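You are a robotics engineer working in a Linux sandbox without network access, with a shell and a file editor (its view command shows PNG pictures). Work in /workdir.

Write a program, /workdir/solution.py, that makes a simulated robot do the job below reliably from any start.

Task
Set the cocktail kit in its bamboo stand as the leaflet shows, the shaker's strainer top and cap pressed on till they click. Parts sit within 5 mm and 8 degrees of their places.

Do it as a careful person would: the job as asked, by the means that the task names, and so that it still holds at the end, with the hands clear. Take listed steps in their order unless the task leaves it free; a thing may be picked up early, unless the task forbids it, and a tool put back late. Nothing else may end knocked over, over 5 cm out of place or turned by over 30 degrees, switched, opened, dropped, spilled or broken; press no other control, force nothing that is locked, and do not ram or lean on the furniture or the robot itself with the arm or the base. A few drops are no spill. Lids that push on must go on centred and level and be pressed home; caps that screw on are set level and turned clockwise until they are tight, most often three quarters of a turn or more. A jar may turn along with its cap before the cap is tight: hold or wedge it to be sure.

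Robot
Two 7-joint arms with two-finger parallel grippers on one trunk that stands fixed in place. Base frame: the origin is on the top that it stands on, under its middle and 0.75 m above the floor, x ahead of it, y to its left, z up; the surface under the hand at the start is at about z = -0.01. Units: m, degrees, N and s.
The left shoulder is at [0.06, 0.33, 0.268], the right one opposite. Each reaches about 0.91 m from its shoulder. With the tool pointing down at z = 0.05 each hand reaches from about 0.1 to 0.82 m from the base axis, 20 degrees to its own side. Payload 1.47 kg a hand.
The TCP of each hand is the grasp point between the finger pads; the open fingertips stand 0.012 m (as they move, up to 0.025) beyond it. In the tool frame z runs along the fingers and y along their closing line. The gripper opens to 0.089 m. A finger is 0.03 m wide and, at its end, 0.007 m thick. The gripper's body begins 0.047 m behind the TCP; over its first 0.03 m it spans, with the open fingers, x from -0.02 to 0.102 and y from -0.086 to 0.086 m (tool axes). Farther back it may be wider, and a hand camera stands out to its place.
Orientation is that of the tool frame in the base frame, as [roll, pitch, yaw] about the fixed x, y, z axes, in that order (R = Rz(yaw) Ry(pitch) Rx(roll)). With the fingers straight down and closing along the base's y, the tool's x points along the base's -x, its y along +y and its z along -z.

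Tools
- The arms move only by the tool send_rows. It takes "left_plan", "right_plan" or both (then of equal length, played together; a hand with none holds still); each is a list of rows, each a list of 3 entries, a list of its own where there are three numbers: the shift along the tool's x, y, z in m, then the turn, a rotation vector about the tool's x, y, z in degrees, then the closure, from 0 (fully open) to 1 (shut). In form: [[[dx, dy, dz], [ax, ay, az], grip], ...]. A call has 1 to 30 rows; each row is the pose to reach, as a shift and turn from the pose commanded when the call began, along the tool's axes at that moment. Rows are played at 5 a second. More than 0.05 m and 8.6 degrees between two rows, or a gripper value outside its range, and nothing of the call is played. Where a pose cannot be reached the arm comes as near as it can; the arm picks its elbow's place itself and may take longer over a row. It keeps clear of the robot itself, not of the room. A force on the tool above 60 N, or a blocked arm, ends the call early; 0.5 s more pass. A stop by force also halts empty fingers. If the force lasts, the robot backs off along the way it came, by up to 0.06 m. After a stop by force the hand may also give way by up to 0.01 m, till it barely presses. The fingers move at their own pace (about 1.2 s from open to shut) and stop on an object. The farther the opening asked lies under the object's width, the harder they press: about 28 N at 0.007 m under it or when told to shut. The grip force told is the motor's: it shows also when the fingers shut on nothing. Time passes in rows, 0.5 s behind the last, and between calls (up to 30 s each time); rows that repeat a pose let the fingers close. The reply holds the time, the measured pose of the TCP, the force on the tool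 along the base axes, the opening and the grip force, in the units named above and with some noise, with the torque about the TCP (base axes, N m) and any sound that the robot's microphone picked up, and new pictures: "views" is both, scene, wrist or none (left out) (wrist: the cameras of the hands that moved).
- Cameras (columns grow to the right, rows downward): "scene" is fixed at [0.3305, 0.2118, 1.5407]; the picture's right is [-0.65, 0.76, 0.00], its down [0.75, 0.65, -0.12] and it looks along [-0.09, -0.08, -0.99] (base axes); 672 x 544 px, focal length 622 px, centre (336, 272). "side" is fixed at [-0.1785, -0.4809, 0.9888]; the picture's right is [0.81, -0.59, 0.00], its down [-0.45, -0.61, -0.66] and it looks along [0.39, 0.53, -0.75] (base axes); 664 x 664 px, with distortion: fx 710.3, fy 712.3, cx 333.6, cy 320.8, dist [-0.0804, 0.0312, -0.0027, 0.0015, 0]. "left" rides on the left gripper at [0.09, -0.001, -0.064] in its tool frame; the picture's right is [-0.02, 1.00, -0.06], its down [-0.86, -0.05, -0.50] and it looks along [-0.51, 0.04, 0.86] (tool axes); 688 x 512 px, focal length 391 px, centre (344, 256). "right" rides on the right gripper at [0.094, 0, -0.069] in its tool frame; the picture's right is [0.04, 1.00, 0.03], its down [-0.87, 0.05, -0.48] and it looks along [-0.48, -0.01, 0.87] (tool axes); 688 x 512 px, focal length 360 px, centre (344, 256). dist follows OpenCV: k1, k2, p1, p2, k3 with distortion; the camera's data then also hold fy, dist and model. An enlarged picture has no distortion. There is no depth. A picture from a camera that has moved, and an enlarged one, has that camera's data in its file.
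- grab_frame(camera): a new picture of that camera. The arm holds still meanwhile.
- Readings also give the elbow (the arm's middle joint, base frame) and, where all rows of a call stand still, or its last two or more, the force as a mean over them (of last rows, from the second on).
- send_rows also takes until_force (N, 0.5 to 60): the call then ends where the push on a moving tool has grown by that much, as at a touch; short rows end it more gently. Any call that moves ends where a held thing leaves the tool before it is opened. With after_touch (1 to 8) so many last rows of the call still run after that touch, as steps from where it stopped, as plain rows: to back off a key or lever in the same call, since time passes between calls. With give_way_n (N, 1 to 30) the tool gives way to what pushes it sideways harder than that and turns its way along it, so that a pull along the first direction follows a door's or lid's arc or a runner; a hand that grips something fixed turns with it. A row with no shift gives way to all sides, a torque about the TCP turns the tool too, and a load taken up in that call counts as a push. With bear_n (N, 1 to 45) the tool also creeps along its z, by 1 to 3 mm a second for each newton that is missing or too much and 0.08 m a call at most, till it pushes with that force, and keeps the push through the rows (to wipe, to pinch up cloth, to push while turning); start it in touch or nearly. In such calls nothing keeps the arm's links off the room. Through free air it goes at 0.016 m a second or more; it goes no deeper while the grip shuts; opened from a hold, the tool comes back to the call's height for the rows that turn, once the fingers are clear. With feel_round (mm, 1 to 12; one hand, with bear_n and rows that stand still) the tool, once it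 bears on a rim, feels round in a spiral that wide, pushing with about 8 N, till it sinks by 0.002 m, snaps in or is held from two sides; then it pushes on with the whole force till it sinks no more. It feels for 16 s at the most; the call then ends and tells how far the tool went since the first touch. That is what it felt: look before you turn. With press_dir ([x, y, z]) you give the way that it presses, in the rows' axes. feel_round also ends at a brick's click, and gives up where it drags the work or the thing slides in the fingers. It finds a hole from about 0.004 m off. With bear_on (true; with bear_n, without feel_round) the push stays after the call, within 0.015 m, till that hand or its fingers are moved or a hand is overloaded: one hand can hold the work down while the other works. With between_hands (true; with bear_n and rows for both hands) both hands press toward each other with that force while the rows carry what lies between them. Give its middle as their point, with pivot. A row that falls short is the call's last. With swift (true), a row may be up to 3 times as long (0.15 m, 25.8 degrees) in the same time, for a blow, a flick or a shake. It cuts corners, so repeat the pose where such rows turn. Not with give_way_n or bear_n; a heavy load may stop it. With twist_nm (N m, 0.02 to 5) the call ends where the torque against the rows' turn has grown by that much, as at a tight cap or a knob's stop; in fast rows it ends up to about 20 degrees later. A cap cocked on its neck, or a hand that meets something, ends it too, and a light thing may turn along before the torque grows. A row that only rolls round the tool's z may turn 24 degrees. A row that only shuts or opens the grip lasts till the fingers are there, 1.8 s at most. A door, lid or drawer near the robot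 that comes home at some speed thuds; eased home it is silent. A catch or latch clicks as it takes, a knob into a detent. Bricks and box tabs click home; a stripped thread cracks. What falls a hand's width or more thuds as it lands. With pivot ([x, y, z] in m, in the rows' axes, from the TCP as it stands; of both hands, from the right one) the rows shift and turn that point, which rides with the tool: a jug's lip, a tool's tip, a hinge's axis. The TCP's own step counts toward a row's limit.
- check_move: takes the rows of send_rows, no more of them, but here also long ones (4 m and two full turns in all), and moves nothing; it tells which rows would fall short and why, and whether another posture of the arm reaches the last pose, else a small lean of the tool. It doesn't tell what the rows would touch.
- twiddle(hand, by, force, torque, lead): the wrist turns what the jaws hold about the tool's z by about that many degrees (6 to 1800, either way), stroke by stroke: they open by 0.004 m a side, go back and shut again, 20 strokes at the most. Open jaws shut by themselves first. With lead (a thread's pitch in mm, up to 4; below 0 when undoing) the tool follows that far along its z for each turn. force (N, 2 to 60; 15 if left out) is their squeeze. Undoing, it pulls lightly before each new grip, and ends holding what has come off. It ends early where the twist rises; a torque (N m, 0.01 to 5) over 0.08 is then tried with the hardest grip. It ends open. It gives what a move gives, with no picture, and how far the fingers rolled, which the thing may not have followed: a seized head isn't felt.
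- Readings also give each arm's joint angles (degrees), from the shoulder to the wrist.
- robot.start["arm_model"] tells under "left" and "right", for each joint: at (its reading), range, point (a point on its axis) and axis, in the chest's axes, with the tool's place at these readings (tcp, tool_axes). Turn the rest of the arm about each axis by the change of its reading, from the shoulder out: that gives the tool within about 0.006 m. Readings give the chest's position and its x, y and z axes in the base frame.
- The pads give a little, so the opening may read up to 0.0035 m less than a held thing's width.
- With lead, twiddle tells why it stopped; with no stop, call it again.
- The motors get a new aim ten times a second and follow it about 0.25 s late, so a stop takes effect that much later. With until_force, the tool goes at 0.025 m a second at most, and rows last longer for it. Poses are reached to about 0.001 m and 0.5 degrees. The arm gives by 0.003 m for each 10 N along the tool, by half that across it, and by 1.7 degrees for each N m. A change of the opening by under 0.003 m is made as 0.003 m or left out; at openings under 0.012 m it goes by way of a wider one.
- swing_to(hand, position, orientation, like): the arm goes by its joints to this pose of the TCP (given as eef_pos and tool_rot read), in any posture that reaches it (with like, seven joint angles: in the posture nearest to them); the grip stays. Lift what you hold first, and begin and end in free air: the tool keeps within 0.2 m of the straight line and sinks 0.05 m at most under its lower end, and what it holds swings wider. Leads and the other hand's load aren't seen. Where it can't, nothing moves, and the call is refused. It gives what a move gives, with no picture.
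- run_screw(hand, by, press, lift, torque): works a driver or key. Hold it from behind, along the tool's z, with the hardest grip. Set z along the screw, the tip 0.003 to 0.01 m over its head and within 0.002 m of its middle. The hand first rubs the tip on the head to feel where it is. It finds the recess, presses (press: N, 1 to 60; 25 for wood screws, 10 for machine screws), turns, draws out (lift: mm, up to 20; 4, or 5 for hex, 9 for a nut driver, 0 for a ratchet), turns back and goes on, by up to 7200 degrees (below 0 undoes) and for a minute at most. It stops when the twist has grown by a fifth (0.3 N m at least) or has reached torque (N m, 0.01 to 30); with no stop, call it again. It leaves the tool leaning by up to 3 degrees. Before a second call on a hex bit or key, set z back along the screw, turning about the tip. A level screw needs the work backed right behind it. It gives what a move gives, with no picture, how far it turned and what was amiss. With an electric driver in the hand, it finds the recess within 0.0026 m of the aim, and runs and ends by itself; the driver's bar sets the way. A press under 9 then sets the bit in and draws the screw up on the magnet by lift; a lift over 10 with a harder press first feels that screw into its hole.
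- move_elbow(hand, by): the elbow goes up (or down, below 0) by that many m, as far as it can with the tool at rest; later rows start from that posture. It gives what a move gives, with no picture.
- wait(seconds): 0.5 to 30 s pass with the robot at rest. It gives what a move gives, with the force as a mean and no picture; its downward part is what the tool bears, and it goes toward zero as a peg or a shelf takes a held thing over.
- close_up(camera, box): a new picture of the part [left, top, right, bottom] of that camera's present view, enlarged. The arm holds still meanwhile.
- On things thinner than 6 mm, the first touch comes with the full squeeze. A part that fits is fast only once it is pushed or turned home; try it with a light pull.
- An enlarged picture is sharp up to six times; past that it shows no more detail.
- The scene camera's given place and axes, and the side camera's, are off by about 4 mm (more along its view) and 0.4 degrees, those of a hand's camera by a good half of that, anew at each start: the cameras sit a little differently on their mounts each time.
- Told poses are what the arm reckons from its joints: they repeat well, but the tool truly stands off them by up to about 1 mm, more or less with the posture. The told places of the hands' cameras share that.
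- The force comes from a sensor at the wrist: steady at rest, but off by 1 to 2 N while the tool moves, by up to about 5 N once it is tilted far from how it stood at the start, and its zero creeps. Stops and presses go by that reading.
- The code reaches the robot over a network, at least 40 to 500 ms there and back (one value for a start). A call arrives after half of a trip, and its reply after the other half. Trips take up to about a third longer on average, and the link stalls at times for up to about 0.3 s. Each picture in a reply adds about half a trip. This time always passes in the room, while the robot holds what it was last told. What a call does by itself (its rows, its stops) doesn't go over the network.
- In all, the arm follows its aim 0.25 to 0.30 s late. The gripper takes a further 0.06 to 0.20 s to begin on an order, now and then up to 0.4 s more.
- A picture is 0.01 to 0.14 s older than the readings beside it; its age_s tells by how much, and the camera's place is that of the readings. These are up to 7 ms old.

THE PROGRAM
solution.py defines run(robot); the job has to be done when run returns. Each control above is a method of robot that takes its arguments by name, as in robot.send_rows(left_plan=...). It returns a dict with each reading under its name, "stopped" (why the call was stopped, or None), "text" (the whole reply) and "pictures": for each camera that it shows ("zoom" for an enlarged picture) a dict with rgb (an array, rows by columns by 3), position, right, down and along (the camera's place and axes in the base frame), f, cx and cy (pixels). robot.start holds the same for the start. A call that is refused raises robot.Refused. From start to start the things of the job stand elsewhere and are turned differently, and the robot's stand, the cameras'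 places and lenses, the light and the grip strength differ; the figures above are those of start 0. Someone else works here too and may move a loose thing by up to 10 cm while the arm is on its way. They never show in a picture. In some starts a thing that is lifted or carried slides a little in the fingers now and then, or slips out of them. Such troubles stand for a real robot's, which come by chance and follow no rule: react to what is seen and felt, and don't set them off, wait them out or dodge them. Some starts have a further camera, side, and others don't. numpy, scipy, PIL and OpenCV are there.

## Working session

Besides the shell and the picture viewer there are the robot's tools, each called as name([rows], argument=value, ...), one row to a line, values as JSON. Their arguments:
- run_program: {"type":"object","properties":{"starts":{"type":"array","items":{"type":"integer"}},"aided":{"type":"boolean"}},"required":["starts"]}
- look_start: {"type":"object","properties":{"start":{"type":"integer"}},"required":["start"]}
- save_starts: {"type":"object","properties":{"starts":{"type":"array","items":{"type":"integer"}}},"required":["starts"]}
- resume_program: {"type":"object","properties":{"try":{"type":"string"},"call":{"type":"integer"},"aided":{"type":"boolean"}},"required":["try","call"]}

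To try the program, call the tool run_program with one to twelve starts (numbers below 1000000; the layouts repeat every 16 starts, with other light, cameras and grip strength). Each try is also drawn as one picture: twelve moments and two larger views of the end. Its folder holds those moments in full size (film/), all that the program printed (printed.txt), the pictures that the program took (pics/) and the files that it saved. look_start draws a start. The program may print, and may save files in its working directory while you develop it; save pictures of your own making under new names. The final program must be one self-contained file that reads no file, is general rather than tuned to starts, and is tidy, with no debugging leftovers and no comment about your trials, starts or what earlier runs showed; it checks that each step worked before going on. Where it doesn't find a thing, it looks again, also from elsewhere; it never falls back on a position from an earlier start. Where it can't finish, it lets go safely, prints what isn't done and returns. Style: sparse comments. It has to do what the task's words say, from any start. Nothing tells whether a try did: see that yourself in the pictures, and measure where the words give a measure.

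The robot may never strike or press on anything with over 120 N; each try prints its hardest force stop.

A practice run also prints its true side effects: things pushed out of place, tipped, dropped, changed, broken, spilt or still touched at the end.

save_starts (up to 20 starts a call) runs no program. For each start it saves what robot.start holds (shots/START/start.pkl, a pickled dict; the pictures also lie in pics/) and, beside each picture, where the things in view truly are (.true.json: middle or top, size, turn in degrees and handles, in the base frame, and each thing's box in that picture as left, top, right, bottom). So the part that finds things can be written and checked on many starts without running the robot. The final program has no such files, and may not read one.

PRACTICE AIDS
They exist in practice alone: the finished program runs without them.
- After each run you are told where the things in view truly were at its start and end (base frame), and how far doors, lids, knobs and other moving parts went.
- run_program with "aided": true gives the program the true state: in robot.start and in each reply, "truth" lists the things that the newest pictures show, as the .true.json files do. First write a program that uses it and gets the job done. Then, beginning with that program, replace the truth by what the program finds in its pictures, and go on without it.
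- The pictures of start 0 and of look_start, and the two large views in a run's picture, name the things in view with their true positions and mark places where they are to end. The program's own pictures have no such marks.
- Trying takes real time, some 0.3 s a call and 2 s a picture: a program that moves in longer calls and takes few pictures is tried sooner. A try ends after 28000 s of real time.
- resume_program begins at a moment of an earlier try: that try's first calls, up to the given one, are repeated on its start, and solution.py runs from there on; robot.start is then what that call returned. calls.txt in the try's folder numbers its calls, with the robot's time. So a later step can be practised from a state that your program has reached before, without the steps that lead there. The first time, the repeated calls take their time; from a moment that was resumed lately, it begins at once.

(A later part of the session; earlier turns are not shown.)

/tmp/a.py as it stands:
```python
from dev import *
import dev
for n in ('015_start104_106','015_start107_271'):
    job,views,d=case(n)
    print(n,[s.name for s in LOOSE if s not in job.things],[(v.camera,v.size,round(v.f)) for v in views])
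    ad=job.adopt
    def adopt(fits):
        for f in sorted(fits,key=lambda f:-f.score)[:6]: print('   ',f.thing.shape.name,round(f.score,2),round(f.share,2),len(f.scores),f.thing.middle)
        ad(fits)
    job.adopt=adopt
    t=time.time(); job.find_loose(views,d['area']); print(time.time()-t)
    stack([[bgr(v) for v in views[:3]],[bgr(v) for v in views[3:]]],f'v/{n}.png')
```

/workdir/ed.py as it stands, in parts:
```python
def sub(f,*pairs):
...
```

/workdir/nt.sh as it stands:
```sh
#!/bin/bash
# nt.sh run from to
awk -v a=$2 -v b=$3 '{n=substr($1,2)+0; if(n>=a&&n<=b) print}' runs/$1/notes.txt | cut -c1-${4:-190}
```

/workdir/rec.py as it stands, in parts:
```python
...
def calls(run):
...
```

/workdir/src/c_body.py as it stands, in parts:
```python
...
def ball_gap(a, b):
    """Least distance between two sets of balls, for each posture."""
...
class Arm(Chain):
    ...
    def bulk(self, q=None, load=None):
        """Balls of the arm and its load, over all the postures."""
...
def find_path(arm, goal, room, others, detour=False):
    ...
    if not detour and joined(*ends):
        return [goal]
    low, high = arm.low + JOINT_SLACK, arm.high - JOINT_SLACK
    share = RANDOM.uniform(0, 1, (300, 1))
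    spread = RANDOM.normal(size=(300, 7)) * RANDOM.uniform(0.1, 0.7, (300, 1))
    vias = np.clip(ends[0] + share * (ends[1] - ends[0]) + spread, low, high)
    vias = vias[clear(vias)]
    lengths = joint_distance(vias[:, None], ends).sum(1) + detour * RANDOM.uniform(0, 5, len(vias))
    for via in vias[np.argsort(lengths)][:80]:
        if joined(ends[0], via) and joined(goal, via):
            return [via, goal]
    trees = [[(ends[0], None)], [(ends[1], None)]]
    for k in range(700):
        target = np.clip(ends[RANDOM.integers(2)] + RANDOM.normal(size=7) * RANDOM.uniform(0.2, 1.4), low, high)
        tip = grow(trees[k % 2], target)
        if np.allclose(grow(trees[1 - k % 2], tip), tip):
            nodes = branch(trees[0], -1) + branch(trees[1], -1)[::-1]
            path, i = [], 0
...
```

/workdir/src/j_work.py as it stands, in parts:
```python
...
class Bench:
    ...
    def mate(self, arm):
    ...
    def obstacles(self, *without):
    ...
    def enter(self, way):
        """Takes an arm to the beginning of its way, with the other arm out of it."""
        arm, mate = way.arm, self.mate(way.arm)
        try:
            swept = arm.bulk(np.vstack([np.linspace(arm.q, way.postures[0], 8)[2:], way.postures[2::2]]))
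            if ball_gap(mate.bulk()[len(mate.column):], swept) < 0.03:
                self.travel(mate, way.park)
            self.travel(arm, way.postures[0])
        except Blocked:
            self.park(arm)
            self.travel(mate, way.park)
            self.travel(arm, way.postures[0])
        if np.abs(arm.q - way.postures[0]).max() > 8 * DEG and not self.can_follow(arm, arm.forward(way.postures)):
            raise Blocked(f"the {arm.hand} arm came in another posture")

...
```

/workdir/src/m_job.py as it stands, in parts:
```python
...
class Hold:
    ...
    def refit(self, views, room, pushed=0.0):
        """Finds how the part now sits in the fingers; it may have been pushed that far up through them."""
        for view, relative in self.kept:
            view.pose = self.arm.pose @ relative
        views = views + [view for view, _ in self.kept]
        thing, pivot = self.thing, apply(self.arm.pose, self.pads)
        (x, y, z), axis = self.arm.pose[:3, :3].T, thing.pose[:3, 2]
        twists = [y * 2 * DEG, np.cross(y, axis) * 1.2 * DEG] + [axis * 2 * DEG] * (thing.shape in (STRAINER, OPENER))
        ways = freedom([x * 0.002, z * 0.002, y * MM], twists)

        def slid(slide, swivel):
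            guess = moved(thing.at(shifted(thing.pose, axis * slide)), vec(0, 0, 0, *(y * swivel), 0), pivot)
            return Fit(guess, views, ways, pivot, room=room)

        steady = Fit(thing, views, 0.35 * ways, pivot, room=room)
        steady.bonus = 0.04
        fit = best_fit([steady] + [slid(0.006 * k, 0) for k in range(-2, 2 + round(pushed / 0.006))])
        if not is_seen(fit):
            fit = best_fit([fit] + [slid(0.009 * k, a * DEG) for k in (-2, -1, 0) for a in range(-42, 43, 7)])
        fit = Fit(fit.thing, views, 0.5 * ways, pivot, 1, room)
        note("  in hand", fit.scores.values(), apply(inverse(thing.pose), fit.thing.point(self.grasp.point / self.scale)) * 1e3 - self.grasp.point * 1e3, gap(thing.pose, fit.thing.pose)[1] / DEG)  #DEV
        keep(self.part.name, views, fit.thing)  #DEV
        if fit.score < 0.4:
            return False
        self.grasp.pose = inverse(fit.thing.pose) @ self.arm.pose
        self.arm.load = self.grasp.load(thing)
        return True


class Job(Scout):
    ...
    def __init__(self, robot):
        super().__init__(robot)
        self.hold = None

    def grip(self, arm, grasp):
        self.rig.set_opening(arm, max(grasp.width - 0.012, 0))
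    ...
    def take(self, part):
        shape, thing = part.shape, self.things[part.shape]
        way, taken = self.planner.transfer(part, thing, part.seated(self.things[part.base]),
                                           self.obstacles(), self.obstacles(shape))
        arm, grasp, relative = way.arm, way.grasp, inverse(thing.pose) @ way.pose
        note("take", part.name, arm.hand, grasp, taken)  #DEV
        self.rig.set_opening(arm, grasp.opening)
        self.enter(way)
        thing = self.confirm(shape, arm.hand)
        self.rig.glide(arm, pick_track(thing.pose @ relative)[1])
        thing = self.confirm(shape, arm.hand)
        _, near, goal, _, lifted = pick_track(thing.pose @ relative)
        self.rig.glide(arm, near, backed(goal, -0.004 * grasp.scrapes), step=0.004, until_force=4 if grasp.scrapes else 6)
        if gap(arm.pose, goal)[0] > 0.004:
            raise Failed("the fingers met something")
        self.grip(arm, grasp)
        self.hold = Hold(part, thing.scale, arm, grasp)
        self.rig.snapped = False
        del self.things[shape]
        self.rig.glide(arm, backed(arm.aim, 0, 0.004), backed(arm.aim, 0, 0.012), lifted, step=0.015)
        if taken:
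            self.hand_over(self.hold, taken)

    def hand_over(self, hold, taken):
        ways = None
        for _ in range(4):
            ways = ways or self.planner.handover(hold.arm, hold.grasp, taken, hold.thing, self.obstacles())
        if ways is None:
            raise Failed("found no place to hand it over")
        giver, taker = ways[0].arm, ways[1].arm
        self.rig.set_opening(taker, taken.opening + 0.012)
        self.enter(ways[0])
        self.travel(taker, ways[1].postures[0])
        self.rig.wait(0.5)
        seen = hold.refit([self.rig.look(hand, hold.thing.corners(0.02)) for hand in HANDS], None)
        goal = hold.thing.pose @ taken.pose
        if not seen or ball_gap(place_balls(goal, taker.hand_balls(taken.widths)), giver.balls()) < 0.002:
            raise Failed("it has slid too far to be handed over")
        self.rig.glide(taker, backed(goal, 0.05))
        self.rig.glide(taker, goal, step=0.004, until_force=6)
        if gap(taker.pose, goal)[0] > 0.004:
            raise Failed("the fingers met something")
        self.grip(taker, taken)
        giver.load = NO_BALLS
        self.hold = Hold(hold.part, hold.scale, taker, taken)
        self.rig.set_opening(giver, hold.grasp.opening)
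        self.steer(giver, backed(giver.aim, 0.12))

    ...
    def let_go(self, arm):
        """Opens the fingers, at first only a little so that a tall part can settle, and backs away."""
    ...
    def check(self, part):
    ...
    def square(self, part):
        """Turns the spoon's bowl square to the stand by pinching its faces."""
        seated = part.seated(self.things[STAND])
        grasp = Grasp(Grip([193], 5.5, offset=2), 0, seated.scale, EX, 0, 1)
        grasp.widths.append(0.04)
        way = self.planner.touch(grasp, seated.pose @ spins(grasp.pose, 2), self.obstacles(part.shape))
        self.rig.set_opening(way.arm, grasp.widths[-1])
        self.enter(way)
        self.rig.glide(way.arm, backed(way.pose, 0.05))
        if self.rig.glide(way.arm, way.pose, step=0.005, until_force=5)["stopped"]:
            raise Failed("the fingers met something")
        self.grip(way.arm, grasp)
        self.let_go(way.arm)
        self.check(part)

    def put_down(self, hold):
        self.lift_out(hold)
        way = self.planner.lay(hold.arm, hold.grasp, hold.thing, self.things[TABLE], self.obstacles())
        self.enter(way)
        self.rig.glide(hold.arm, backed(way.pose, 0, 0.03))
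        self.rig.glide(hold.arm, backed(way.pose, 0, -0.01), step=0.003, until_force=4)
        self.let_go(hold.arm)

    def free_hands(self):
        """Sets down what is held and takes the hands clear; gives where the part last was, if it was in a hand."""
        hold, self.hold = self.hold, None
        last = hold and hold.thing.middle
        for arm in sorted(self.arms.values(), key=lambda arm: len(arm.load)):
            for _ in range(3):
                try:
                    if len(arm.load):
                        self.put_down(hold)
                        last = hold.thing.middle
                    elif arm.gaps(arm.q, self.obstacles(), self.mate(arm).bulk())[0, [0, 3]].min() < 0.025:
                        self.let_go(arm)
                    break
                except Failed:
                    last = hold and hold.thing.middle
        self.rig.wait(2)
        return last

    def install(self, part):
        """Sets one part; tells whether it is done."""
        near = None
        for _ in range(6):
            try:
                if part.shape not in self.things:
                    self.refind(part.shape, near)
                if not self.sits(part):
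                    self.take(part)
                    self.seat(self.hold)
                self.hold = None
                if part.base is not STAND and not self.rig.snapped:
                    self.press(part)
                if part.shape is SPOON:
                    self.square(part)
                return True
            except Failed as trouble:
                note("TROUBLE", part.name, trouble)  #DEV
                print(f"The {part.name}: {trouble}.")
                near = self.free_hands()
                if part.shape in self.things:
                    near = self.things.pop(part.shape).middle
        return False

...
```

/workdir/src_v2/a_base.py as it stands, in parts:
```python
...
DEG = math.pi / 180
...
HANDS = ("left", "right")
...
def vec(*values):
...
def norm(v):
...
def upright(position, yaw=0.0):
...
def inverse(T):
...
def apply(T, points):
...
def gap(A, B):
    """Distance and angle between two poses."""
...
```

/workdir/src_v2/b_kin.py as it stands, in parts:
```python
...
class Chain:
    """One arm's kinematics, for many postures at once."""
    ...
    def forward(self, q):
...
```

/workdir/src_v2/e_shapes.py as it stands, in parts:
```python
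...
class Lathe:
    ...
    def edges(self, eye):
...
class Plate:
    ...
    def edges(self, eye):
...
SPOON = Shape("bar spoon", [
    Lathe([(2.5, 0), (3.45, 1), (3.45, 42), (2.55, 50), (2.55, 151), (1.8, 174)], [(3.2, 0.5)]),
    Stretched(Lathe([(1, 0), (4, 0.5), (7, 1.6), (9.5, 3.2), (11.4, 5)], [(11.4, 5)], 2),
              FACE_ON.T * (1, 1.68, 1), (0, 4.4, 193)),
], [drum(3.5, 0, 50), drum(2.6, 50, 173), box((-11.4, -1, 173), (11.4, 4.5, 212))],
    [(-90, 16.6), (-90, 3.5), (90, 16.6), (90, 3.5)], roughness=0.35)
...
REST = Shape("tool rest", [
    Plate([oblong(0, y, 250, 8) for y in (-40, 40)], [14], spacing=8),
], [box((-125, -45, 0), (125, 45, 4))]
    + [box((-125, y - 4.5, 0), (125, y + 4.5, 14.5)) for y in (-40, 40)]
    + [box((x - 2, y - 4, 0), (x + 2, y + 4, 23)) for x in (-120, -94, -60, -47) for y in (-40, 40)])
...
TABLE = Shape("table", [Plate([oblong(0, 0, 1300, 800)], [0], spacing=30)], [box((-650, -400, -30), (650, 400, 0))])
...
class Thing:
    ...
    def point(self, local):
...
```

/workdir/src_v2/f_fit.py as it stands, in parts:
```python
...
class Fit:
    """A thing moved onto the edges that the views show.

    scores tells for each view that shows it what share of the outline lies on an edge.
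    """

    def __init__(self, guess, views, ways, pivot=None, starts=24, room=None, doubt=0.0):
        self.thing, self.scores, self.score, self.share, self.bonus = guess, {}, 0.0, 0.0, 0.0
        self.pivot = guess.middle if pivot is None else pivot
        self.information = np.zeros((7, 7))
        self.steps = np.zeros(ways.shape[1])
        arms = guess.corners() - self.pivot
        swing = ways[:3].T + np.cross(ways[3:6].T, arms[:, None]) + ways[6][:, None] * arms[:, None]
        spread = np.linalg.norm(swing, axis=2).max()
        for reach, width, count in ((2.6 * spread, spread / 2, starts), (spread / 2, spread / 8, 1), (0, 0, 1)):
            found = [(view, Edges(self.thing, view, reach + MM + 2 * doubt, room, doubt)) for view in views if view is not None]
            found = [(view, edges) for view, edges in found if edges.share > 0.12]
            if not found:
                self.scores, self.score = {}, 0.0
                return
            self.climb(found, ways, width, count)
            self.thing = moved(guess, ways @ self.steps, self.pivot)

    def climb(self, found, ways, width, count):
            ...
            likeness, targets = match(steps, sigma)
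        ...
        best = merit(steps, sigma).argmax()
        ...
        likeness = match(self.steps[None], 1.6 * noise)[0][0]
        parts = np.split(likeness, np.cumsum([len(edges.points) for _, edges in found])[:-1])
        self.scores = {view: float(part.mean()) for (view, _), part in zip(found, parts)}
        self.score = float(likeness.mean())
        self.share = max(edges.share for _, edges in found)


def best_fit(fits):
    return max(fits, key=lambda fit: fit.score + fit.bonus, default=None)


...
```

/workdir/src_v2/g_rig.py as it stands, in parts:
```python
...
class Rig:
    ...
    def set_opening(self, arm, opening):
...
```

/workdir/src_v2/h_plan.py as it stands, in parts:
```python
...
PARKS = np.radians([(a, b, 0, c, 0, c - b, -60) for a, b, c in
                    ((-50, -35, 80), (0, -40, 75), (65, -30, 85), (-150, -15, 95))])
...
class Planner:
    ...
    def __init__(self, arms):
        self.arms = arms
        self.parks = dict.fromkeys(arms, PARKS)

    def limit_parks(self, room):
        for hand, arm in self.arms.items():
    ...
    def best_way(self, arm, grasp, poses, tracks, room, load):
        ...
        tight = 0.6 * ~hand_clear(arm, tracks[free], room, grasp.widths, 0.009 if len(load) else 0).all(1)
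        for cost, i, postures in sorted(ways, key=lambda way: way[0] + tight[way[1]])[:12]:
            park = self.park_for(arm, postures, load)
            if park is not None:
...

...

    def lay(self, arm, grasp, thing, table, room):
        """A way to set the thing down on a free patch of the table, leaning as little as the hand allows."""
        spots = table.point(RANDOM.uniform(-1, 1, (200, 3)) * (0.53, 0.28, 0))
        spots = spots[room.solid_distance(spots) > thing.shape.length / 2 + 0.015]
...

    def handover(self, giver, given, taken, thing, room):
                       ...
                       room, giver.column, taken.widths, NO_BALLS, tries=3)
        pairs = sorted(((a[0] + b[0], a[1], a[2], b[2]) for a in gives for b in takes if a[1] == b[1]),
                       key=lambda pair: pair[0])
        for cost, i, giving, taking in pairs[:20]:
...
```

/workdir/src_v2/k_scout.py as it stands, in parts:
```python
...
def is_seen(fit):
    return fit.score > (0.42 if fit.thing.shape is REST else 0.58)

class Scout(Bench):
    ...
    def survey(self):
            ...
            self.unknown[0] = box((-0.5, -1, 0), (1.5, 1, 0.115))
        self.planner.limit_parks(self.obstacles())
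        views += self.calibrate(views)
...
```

View /workdir/v/015_start107_271.png

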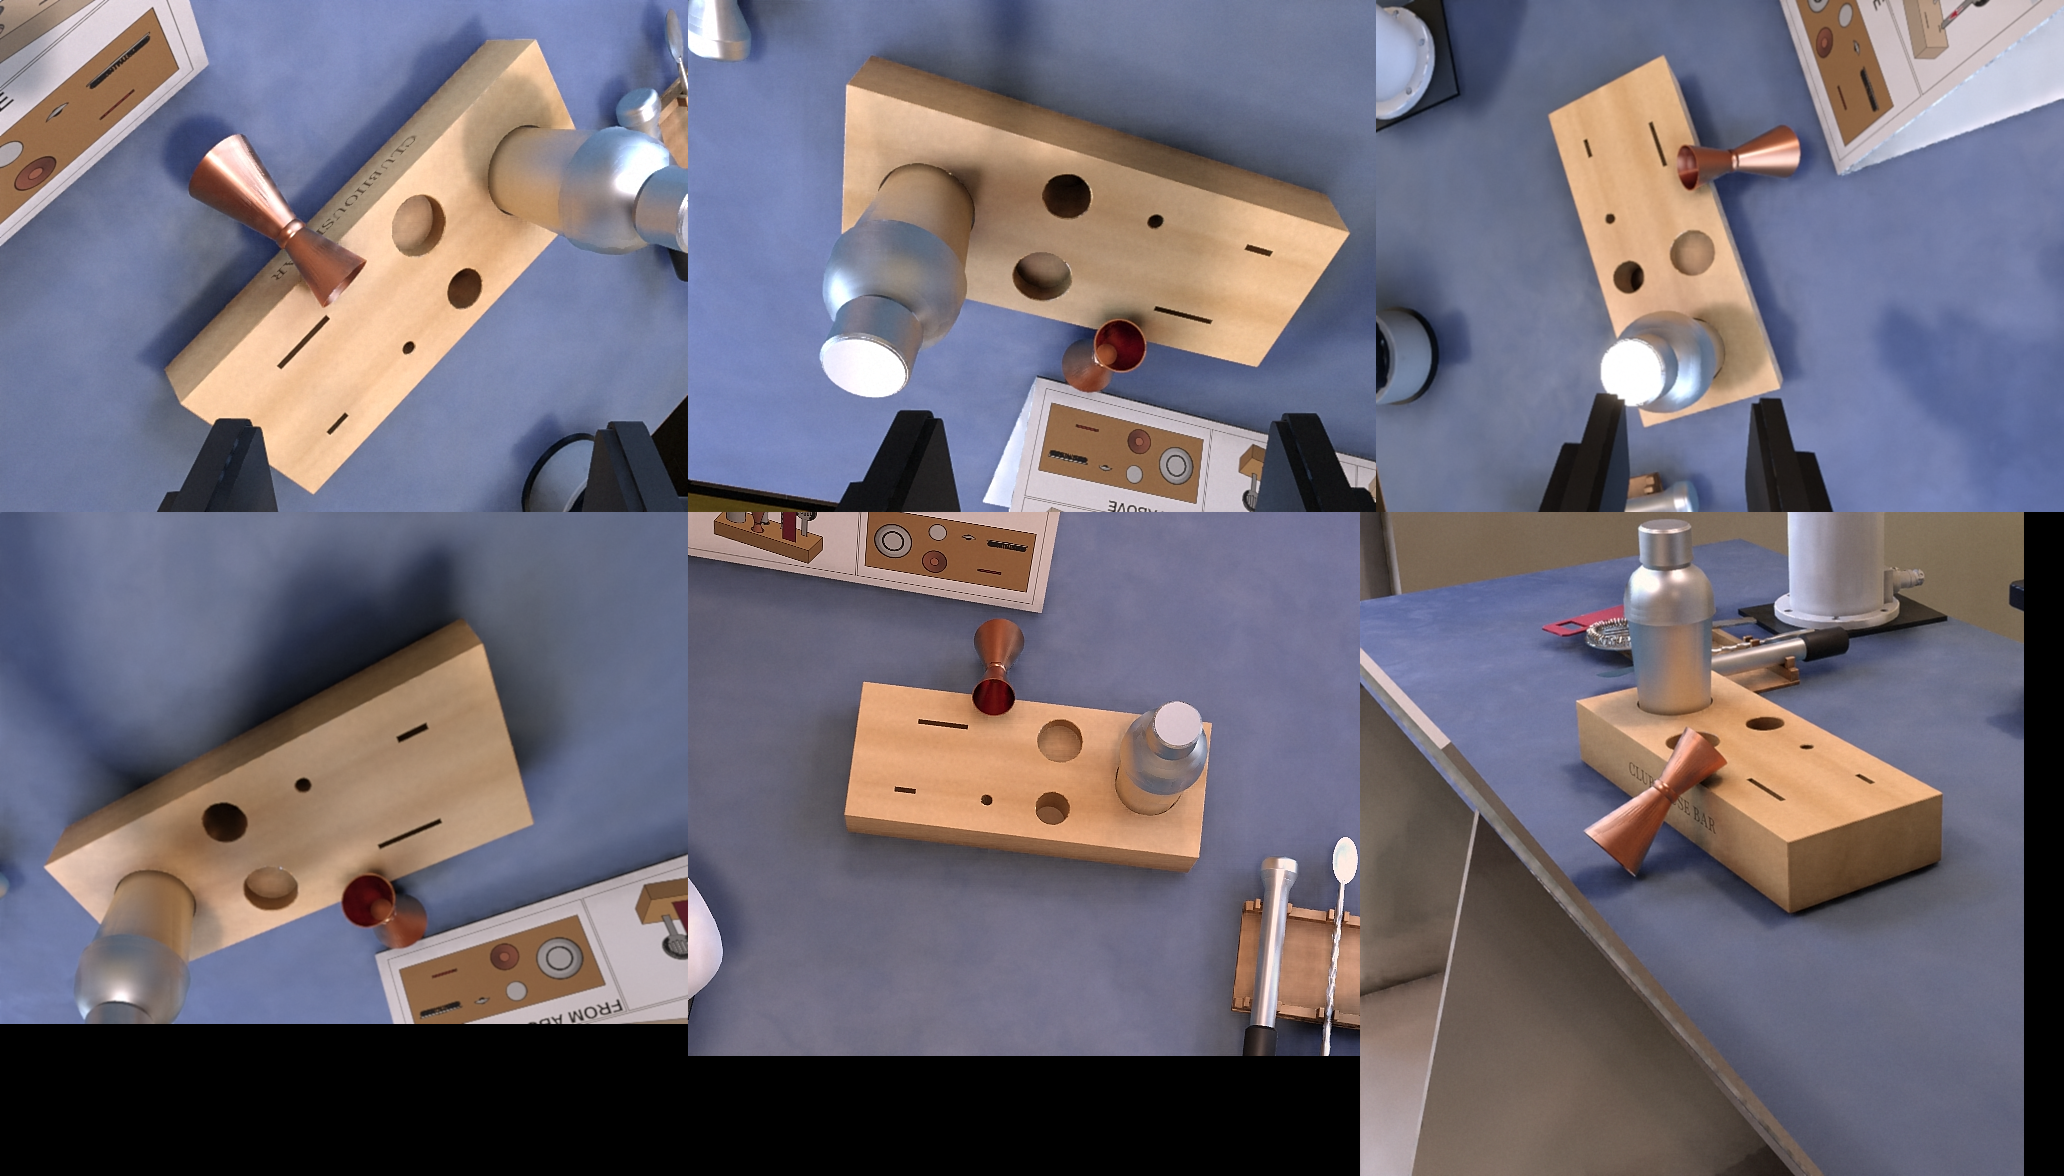

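```bash
cd /workdir && grep -n "support\|squared\|shunned" src/*.py | head; cat > /tmp/e4.py <<'EOF'
from ed import *
sub('src/f_fit.py',
('''    scores tells for each view that shows it what share of the outline lies on an edge.
''','''    score is the share of its outline that lies on edges, and trust the same less an allowance for scant sight of it.
'''),
('''        self.thing, self.scores, self.score, self.share, self.bonus = guess, {}, 0.0, 0.0, 0.0
''','''        self.thing, self.score, self.trust, self.share, self.bonus = guess, 0.0, -1.0, 0.0, 0.0
        self.scores = {}  #DEV
'''),
('''                self.scores, self.score = {}, 0.0
''','''                self.score, self.trust = 0.0, -1.0
'''),
('''        parts = np.split(likeness, np.cumsum([len(edges.points) for _, edges in found])[:-1])
        self.scores = {view: float(part.mean()) for (view, _), part in zip(found, parts)}
''','''        parts = np.split(likeness, np.cumsum([len(edges.points) for _, edges in found])[:-1])  #DEV
        self.scores = {view: float(part.mean()) for (view, _), part in zip(found, parts)}  #DEV
'''),
('''        self.share = max(edges.share for _, edges in found)
''','''        self.share = max(edges.share for _, edges in found)
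        self.trust = self.score - 0.12 / sum(edges.share for _, edges in found)
'''),
('''fit.score + fit.bonus, default=None''','''fit.trust + fit.bonus, default=None'''))
sub('src/k_scout.py',
('''    return fit.score > (0.42 if fit.thing.shape is REST else 0.58)''','''    return fit.trust > (0.38 if fit.thing.shape is REST else 0.54)'''))
sub('src/m_job.py',
('''        if not is_seen(fit):
            fit = best_fit([fit] + [slid''','''        if fit.score < 0.58:
            fit = best_fit([fit] + [slid'''),
('''        self.hold = None

    def grip''','''        self.hold, self.squared = None, False

    def grip'''),
('''        self.rig.snapped = False
        del self''','''        self.rig.snapped = self.squared = False
        self.planner.tried = []
        del self'''),
('''        self.rig.set_opening(arm, grasp.opening)
        self.enter(way)
        thing = self.confirm''','''        self.planner.tried.append(way.pose)
        self.rig.set_opening(arm, grasp.opening)
        self.enter(way)
        thing = self.confirm'''),
('''        self.let_go(way.arm)
        self.check(part)
''','''        self.let_go(way.arm)
        self.squared = True
        self.check(part)
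'''),
('''                if part.shape is SPOON:
''','''                if part.shape is SPOON and not self.squared:
'''))
sub('src/h_plan.py',
('''        self.parks = dict.fromkeys(arms, PARKS)
''','''        self.parks = dict.fromkeys(arms, PARKS)
        self.tried = []
'''),
('''        for cost, i, postures in sorted(ways, key=lambda way: way[0] + tight[way[1]])[:12]:
''','''        tight += [sum(2 * (np.dot(gap(poses[i], T), (1, 0.03)) < 0.025) for T in self.tried) for i in free]
        for cost, i, postures in sorted(ways, key=lambda way: way[0] + tight[way[1]])[:12]:
'''))
EOF
./py /tmp/e4.py; ./py /tmp/a.py | grep found; cat exp/t10.py
```

```text
found ['strainer top 0.93+0.00 [ 232. -135.  134.] [0. 1.]', 'strainer top 0.77+0.04 [122.  90.  16.] [0. 1.]']
found ['jigger 0.54+0.04 [ 269. -206.   40.] [0. 1.]', 'jigger 0.41+0.00 [ 229. -231.   13.] [-1.  0.]']
from dev import *
import dev
dev.note=lambda *a:None
AREA=np.array([(-0.55,-1.15,0),(1.25,1.15,0)])
def err(a,b): return norm((a.middle-b.middle))*1e3,0 if b.is_round and a.pose[2,2]>.9 else gap(a.pose,b.pose)[1]/DEG
def rep(name,fits,tt):
    ok=lambda f:err(f.thing,tt)[0]<(25 if name=='leaflet' else 8) and err(f.thing,tt)[1]%(174 if name=='tool rest' else 999)<10
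    s=lambda F:('%.2f/%.2f'%(max(F,key=lambda f:f.score).merit,max(f.score for f in F))).replace('0.','.') if F else '-------'
    g=[f for f in fits if ok(f)]; b=[f for f in fits if not ok(f)]; best=max(fits,key=lambda f:f.score)
    print(name.split()[-1][:4],s(g),s(b),'' if ok(best) else 'BAD%d/%d'%err(best.thing,tt),end='| ')
    return max(g or b,key=lambda f:f.score).thing
for n in map(int,sys.argv[1:]):
    truth,L=survey(n); t0=time.time(); print(n,end=' ')
    V=[v for t,v in L if t=='over' or t=='first' and v.camera not in HANDS]
    K={TABLE:Traces(V,AREA,0.02).guesses(TABLE.resting(-0.005,1)[0])[0][1]}
    for name,step in (('bamboo stand',0.007),('leaflet',0.012)):
        tr=Traces(V,K[TABLE].corners(),step); tt=true_thing(truth,name)
        K[tt.shape]=rep(name,[f for s in (.93,1,1.07) for f in search(tr,tt.shape.resting(-0.005,s)[0],K,0.002)],tt)
    K[STAND],fx=calibrate(K[STAND],[v for t,v in L if t in('cal','over','first')]); s=K[STAND].scale; z=K[STAND].pose[2,3]
    print('cal %.1f'%err(K[STAND],true_thing(truth,'bamboo stand'))[0],end=' ')
    V=[v for t,v in L if t in('cal','over') or t=='first' and v.camera not in HANDS]
    for v in V: v.pose=v.told@fx.get(v.camera,np.eye(4))
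    tr=Traces(V,K[TABLE].corners(),0.003,[K[STAND],K[LEAFLET]])
    for name in ('shaker tin','strainer top','copper jigger','cocktail strainer','flat bottle opener','muddler','bar spoon','tool rest','shaker cap'):
        tt=true_thing(truth,name)
        K[tt.shape]=rep(name,search(tr,tt.shape.resting(z,s)[0],K,0.0007),tt)
    print(round(time.time()-t0),flush=True)
```

```bash
cd /workdir && cat > exp/carry.py <<'EOF'
from dev import *
from rec import calls
for run in sys.argv[1:]:
  for d in sorted(glob.glob(f'runs/{run}_*')):
    C=calls(d.split('/')[1]); st=C[0][2]
    arms={h:Chain(st,h) for h in HANDS}; q={h:np.radians(st[h+'_joint angles']) for h in HANDS}; held={h:False for h in HANDS}
    T=[l for l in open(d+'/notes.txt') if '] table' in l][-1]; v=[float(x) for x in re.findall(r'-?\d+\.?\d*',T.split('table')[1])]
    tab=inverse(upright(v[:3],v[3]*DEG)); out=[]; cur=None; t0=0
    for n,k,r in C[1:]:
        if not isinstance(r,dict) or 'left_eef_pos' not in r: continue
        for h in HANDS:
            q1=np.radians(r[h+'_joint angles'])
            if held[h] and n=='swing_to' and k['hand']==h:
                P=arms[h].forward(np.linspace(q[h],q1,15))[:,:3,3]; L=np.abs(apply(tab,P))
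                cur[0]=max(cur[0],P[:,2].max()); cur[1]=min(cur[1],(vec(.65,.4)-L[:,:2]).min()); cur[2]+=r['clock']-t0; cur[3]=max(cur[3],np.linalg.norm(np.diff(P,axis=0),axis=1).sum()/(r['clock']-t0))
            q[h]=q1; now=r[h+'_gripper_force']>10
            if now and not held[h]: cur=[0,1,0,0]; out.append(cur)
            held[h]=now
        t0=r['clock']
    print(d[-3:],' '.join('%d/%d/%ds/%d'%(a*100,b*100,c,e*100) for a,b,c,e in out if a))
EOF
./py exp/carry.py 012 015
```

```text
100 24/21/1s/19 26/22/1s/27 62/6/15s/23 22/28/1s/15 23/29/5s/7 25/34/7s/8 23/31/6s/9 35/19/6s/10
101 23/30/1s/8 26/22/1s/15 27/32/2s/10 21/21/3s/12 23/27/4s/5 25/19/6s/13 44/20/5s/11 48/8/8s/14 33/3/11s/35
102 26/26/2s/11 25/18/3s/11 26/27/2s/21 62/22/14s/22 62/-7/49s/27 28/26/5s/11 37/30/6s/10 26/25/4s/15
103 24/17/2s/19 24/29/1s/22 25/29/1s/10 24/25/3s/12 22/30/5s/6 26/33/3s/9 39/22/3s/20 46/27/1s/14 40/26/8s/11
104 22/29/2s/7 24/26/1s/16 26/25/2s/15 26/28/3s/8 24/27/4s/11 47/23/9s/11 24/21/3s/14 32/11/12s/22 41/16/2s/22 42/17/4s/17
105 23/25/2s/17 25/25/1s/14 26/16/3s/12 21/22/2s/18 26/26/5s/8 62/11/13s/19 25/31/3s/9 19/29/7s/5 22/25/3s/10
106 23/29/2s/15 25/28/2s/12 30/23/2s/14 21/31/2s/12 35/29/6s/14 24/16/9s/14 19/21/9s/16 27/26/4s/12
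107 23/32/2s/15 26/18/2s/11 62/13/42s/20 27/37/2s/17 21/17/1s/18 32/28/7s/9 32/19/5s/10 41/15/5s/19 22/25/4s/19
108 22/31/2s/13 24/18/2s/10 25/25/3s/9 20/31/3s/6 22/28/5s/9 62/25/25s/21 24/16/6s/15 26/22/5s/15
109 23/22/3s/9 26/22/3s/17 27/15/2s/13 21/27/2s/10 38/30/6s/12 43/28/2s/16 43/34/2s/9 38/30/2s/15 43/36/2s/8 62/20/31s/19 39/28/5s/8
```

```bash
cd /workdir && cat exp/cl.py exp/t13.py; cat > /tmp/a.py <<'EOF'
from dev import *
from rec import calls
for d in sorted(glob.glob(f'runs/01[25]_*')):
    C=calls(d.split('/')[1])
    for i,(n,k,r) in enumerate(C):
        if isinstance(r,dict) and n=='swing_to' and r[k['hand']+'_gripper_force']>10 and r[k['hand']+'_eef_pos'][2]>0.6: print(d,i,k['hand'])
EOF
./py /tmp/a.py
```

```text
import sys,numpy as np
from rec import calls
C=calls(sys.argv[1]); np.set_printoptions(precision=3,suppress=True,linewidth=200)
for i in range(int(sys.argv[2]),int(sys.argv[3])+1):
    n,k,r=C[i]
    if n in('close_up','grab_frame','wait'): print(i,n,k.get('camera',''),[p['file'].split('/')[-1] for p in r['pictures'].values()]); continue
    h=k.get('hand') or ('left' if 'left_plan' in k else 'right')
    if isinstance(r,str): print(i,n,h,'REFUSED',np.round(k.get('like',0)).astype(int)); continue
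    print(i,n[:5],h,np.round(k['like']).astype(int) if 'like' in k else (len(k[h+'_plan']),np.array(k[h+'_plan'][-1][0])),'->',np.round(r[h+'_joint angles']).astype(int),np.array(r[h+'_eef_pos']),'F',r[h+'_ft_force'],(r['stopped'] or '')[:40])
    if len(sys.argv)>4: print([l for l in r['text'].splitlines() if not l.startswith(('clock','left_','right_','chest'))])
from dev import *
from rec import calls
import os
def state(C,i):
    arms={h:Arm(C[0][2],h) for h in HANDS}
    for n,k,r in C[:i+1]:
        if isinstance(r,dict):
            for h,a in arms.items():
                if h+'_joint angles' in r: a.q=np.radians(r[h+'_joint angles']); a.width=r[h+'_width']; a.pose=a.aim=read_pose(r,h)
    return arms
if __name__=='__main__':
  C=calls('015_start108')
  for i in (120,153,184):
    A=state(C,i); a,m=A['right'],A['left']; x,y=a.balls(),m.balls()
    D=np.linalg.norm(x[:,None,:3]-y[None,:,:3],axis=2)-x[:,None,3]-y[None,:,3]
    print(i,np.degrees(m.q).round(),'toolx',a.pose[:3,0])
    for f in np.argsort(D.min(1))[:4]: print('   ',f,len(a.limbs),x[f],y[D[f].argmin()],round(D[f].min()*1e3))
  for run in sorted(os.listdir('runs')):
    if os.path.exists(f'runs/{run}/rec.pkl'):
        C=calls(run)
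        for i,(n,k,r) in enumerate(C):
            if isinstance(r,dict) and 'out of reach' in r.get('text',''): print(run,i,[l[:200] for l in r['text'].splitlines() if 'out of reach' in l])
runs/012_start100 125 right
runs/012_start102 187 left
runs/012_start102 224 right
runs/012_start102 240 right
runs/015_start105 246 right
runs/015_start105 262 right
runs/015_start107 156 left
runs/015_start108 305 left
runs/015_start109 331 right
```

```bash
cd /workdir && for a in "012_start100 121 129" "015_start105 242 250" "015_start107 150 160" "015_start108 299 309" "015_start109 326 336"; do echo $a; ./py exp/cl.py $a | cut -c1-130; ./nt.sh $a 130; done
```

```text
012_start100 121 129
121 send_ right (11, array([ 0.  , -0.  ,  0.04])) -> [ 28  56  58  97 -55  60 -75] [0.229 0.226 0.024] F [0.2, -0.1, 0.7] 
122 send_ right (2, array([0., 0., 0.])) -> [ 28  56  58  97 -55  60 -75] [0.229 0.226 0.024] F [0.0, -0.2, 0.9] 
123 send_ right (8, array([ 0. ,  0. , -0.1])) -> [ 24  48  65  95 -46  68 -79] [0.23  0.226 0.124] F [0.3, -0.3, 0.7] 
124 swing right [-13   6  32  87 -23  92 -70] -> [-14   7  34  87 -24  92 -69] [ 0.55  -0.266  0.376] F [0.3, 0.3, 0.1] 
125 swing right [-50 -35   0  80   0 115 -60] -> [-49 -35   0  80   0 115 -60] [ 0.201 -0.497  0.629] F [0.3, 0.4, 0.7] 
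126 swing left [-50 -35   0  80   0 115 -60] -> [-49 -35   0  80   0 115 -60] [0.201 0.497 0.629] F [0.2, 0.7, -0.2] 
127 swing right [ -5 -22  18  99   3  92 -91] -> [ -6 -23  18 100   3  92 -91] [ 0.424 -0.221  0.474] F [0.2, -0.1, 0.9] 
128 swing right [  38   -9   36  118    6   70 -122] -> [  38   -9   36  118    6   70 -122] [0.161 0.096 0.269] F [0.3, -0.1, 0.5
129 swing left [-36 -15   9 107  17 112 -78] -> [-34 -14   7 107  16 112 -78] [0.355 0.396 0.379] F [0.4, 0.4, -0.1] 
[122 189]   width 0.0378 0.03779
015_start105 242 250
242 send_ right (2, array([0., 0., 0.])) -> [ 59  48 -53 112  26  87 153] [ 0.393 -0.268  0.028] F [-0.1, -0.4, 0.1] 
243 send_ right (8, array([ 0.071,  0.   , -0.071])) -> [ 64  39 -60 111  20  95 155] [ 0.393 -0.268  0.107] F [-0.2, -0.4, 0.1] s
244 wait  []
245 swing right [  7   2 -30  96  10 105  47] -> [ 11   2 -34  96  10 105  47] [ 0.435 -0.438  0.339] F [-0.2, -0.4, -0.6] 
246 swing right [-50 -35   0  80   0 115 -60] -> [-49 -35   0  80   0 115 -59] [ 0.2   -0.497  0.63 ] F [0.2, 0.3, -0.4] 
247 swing left [-46 -44  34 111  53 100 -82] -> [-42 -42  32 112  50  97 -80] [0.39  0.129 0.469] F [-0.1, -0.2, -0.3] 
248 swing left [ -44  -53   67  142  107   85 -106] -> [ -42  -50   67  142  105   81 -106] [ 0.362 -0.064  0.256] F [-0.1, -0.2, 
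249 wait  []
250 grab_frame left ['287_left.png']
[242 396]   width 0.0051 0.005075
[243 398]     ! send_rows stopped in row 7 (right hand): the held thing left the tool; the commanded pose is now the measured one 
[243 398] TROUBLE bar spoon it slipped out of the fingers
015_start107 150 160
150 swing left [  4   0  37 113  32  70  79] -> [-12   0  52 113  31  70  80] [ 0.349 -0.061  0.278] F [-0.2, 0.5, -0.6] 
151 swing left [  4   0  37 113  32  70  79] -> [-12   0  52 113  31  70  80] [ 0.349 -0.061  0.278] F [-0.1, 0.6, -0.7] 
152 swing left [  4   0  37 113  32  70  79] -> [-12   0  52 113  31  70  80] [ 0.349 -0.061  0.278] F [-0.3, 0.6, -0.5] 
153 swing left [  4   0  37 113  32  70  79] -> [-12   0  52 113  31  70  80] [ 0.349 -0.061  0.278] F [-0.3, 0.7, -0.6] 
154 swing left [  4   0  37 113  32  70  79] -> [-12   0  52 113  31  70  80] [ 0.349 -0.061  0.278] F [-0.3, 0.6, -0.8] 
155 swing left [-31 -17  26  96  16  92  10] -> [-30 -17  26  96  15  93  10] [0.467 0.276 0.46 ] F [-0.1, -0.4, -0.3] 
156 swing left [-50 -35   0  80   0 115 -60] -> [-49 -35   0  80   0 115 -60] [0.2   0.497 0.63 ] F [0.7, -0.2, -0.6] 
157 swing right [-43  -6  14 101  22 103 -76] -> [-46  -7  15 102  22 102 -77] [ 0.428 -0.428  0.369] F [-1.4, 0.6, 0.4] 
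158 swing right [-50 -35   0  80   0 115 -60] -> [-51 -35   0  80   0 115 -60] [ 0.2   -0.497  0.63 ] F [0.2, -1.0, -0.5] 
159 swing left [-22 -18  18  96  16  93  10] -> [-23 -18  18  97  16  92  10] [0.462 0.278 0.469] F [-0.4, 0.0, -0.3] 
160 swing left [  4   0  37 113  32  70  79] -> [ -4   0  45 113  32  70  80] [ 0.349 -0.06   0.279] F [0.0, 0.5, 0.0] 
015_start108 299 309
299 swing left [ 11  -2 -13 121   5 106   7] -> [  1  -2  -3 121   5 106   6] [0.32  0.317 0.237] F [0.5, 0.6, -1.4] 
300 swing left [ 11  -2 -13 121   5 106   7] -> [  1  -2  -3 121   5 106   6] [0.32  0.317 0.237] F [0.4, 0.6, -1.3] 
301 swing left [ 11  -2 -13 121   5 106   7] -> [  1  -2  -3 121   5 106   6] [0.32  0.317 0.237] F [0.4, 0.6, -1.3] 
302 swing left [ 11  -2 -13 121   5 106   7] -> [  1  -2  -3 121   5 106   6] [0.32  0.317 0.237] F [0.5, 0.7, -1.4] 
303 swing left [ 11  -2 -13 121   5 106   7] -> [  1  -2  -3 121   5 106   6] [0.32  0.317 0.237] F [0.5, 0.6, -1.4] 
304 swing left [ 11  -2 -13 121   5 106   7] -> [  1  -2  -3 121   5 106   6] [0.32  0.317 0.237] F [0.4, 0.7, -1.3] 
305 swing left [-50 -35   0  80   0 115 -60] -> [-49 -35   0  80   0 115 -60] [0.2   0.497 0.63 ] F [0.5, -0.1, 0.1] 
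306 swing left [ 11  -2 -13 121   5 106   7] -> [  8  -2 -10 121   5 106   6] [0.32  0.317 0.236] F [0.6, 0.6, -1.0] 
307 swing right [-36 -35  37 113  54  88  37] -> [-39 -36  39 113  56  90  36] [ 0.413 -0.077  0.442] F [-0.3, 0.2, -0.2] 
308 swing right [-24 -35  75 147 109  61 132] -> [-22 -30  74 146 108  57 131] [0.257 0.114 0.181] F [-0.2, 0.5, 0.1] 
309 wait  []
015_start109 326 336
326 swing right [ 15  -2   0 122  83  62   9] -> [ 29  -2 -14 122  82  62   9] [ 0.522 -0.02   0.346] F [-0.8, -1.8, -1.7] 
327 swing right [ 15  -2   0 122  83  62   9] -> [ 29  -2 -14 122  82  62   9] [ 0.522 -0.02   0.346] F [-0.8, -1.9, -1.6] 
328 swing right [ 15  -2   0 122  83  62   9] -> [ 29  -2 -14 122  82  62   9] [ 0.522 -0.02   0.346] F [-0.8, -2.1, -1.7] 
329 swing right [ 15  -2   0 122  83  62   9] -> [ 29  -2 -14 122  82  62   9] [ 0.522 -0.02   0.346] F [-0.9, -1.9, -1.7] 
330 swing right [-11 -18  -7 101  41  88 -26] -> [-10 -18  -7 101  41  88 -25] [ 0.481 -0.3    0.517] F [0.3, -1.5, -1.1] 
331 swing right [-50 -35   0  80   0 115 -60] -> [-49 -35   0  80   0 115 -60] [ 0.2   -0.496  0.629] F [0.8, 1.0, -0.8] 
332 swing_to right REFUSED [ 15  -2   0 122  83  62   9]
333 swing right [-17 -18   0 101  41  89 -25] -> [-18 -18   1 101  41  89 -25] [ 0.481 -0.293  0.513] F [0.2, -1.4, -1.6] 
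334 swing right [ 15  -2   0 122  83  62   9] -> [  7  -2   7 122  83  62   8] [ 0.521 -0.02   0.347] F [-1.2, -1.9, -1.4] 
335 swing left [ 12 -20   0  89 -26 102 -72] -> [ 12 -20   0  89 -26 102 -72] [0.423 0.366 0.548] F [-0.5, -0.1, -0.3] 
336 swing left [ 73  -5   1  98 -52  89 -85] -> [ 69  -5   5  98 -52  88 -85] [ 0.368 -0.048  0.466] F [-0.5, -0.6, 0.4] 
[332 591] refused
```

```bash
cd /workdir && cat > /tmp/e5.py <<'EOF'
from ed import *
sub('src/j_work.py',
('''            if ball_gap(mate.bulk()[len(mate.column):], swept) < 0.03:
''','''            if ball_gap(mate.bulk()[len(mate.column):], swept) < (0.03 if len(arm.load) else 0.15):
'''))
sub('src/c_body.py',
('''    for via in vias[np.argsort(lengths)][:80]:
''','''    if len(arm.load):
        lengths += 6 * np.maximum(arm.forward(vias)[:, 2, 3] - 0.28, 0)
    for via in vias[np.argsort(lengths)][:80]:
'''))
sub('src/h_plan.py',
('''        self.tried = []

    def limit_parks(self, room):
''','''        self.table, self.tried = None, []

    def settle(self, table, room):
        self.table = table
'''),
('''    def lay(self, arm, grasp, thing, table, room):''','''    def lay(self, arm, grasp, thing, room):'''),
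('''        spots = table.point(''','''        spots = self.table.point('''),
('''        pairs = sorted(((a[0] + b[0], a[1], a[2], b[2]) for a in gives for b in takes if a[1] == b[1]),
''','''        spots = np.abs(apply(inverse(self.table.pose), (meets @ taken.pose)[:, :3, 3]))
        risk = np.maximum(spots - (0.45, 0.2, 0.28), 0) @ (6, 6, 4)
        pairs = sorted(((a[0] + b[0] + risk[a[1]], a[1], a[2], b[2]) for a in gives for b in takes if a[1] == b[1]),
'''))
sub('src/k_scout.py',('self.planner.limit_parks(self.obstacles())','self.planner.settle(self.things[TABLE], self.obstacles())'))
sub('src/m_job.py',('hold.thing, self.things[TABLE], self.obstacles())','hold.thing, self.obstacles())'))
EOF
./py /tmp/e5.py; python3 build.py dev exp/e5.py
```

```text
2292 lines
```

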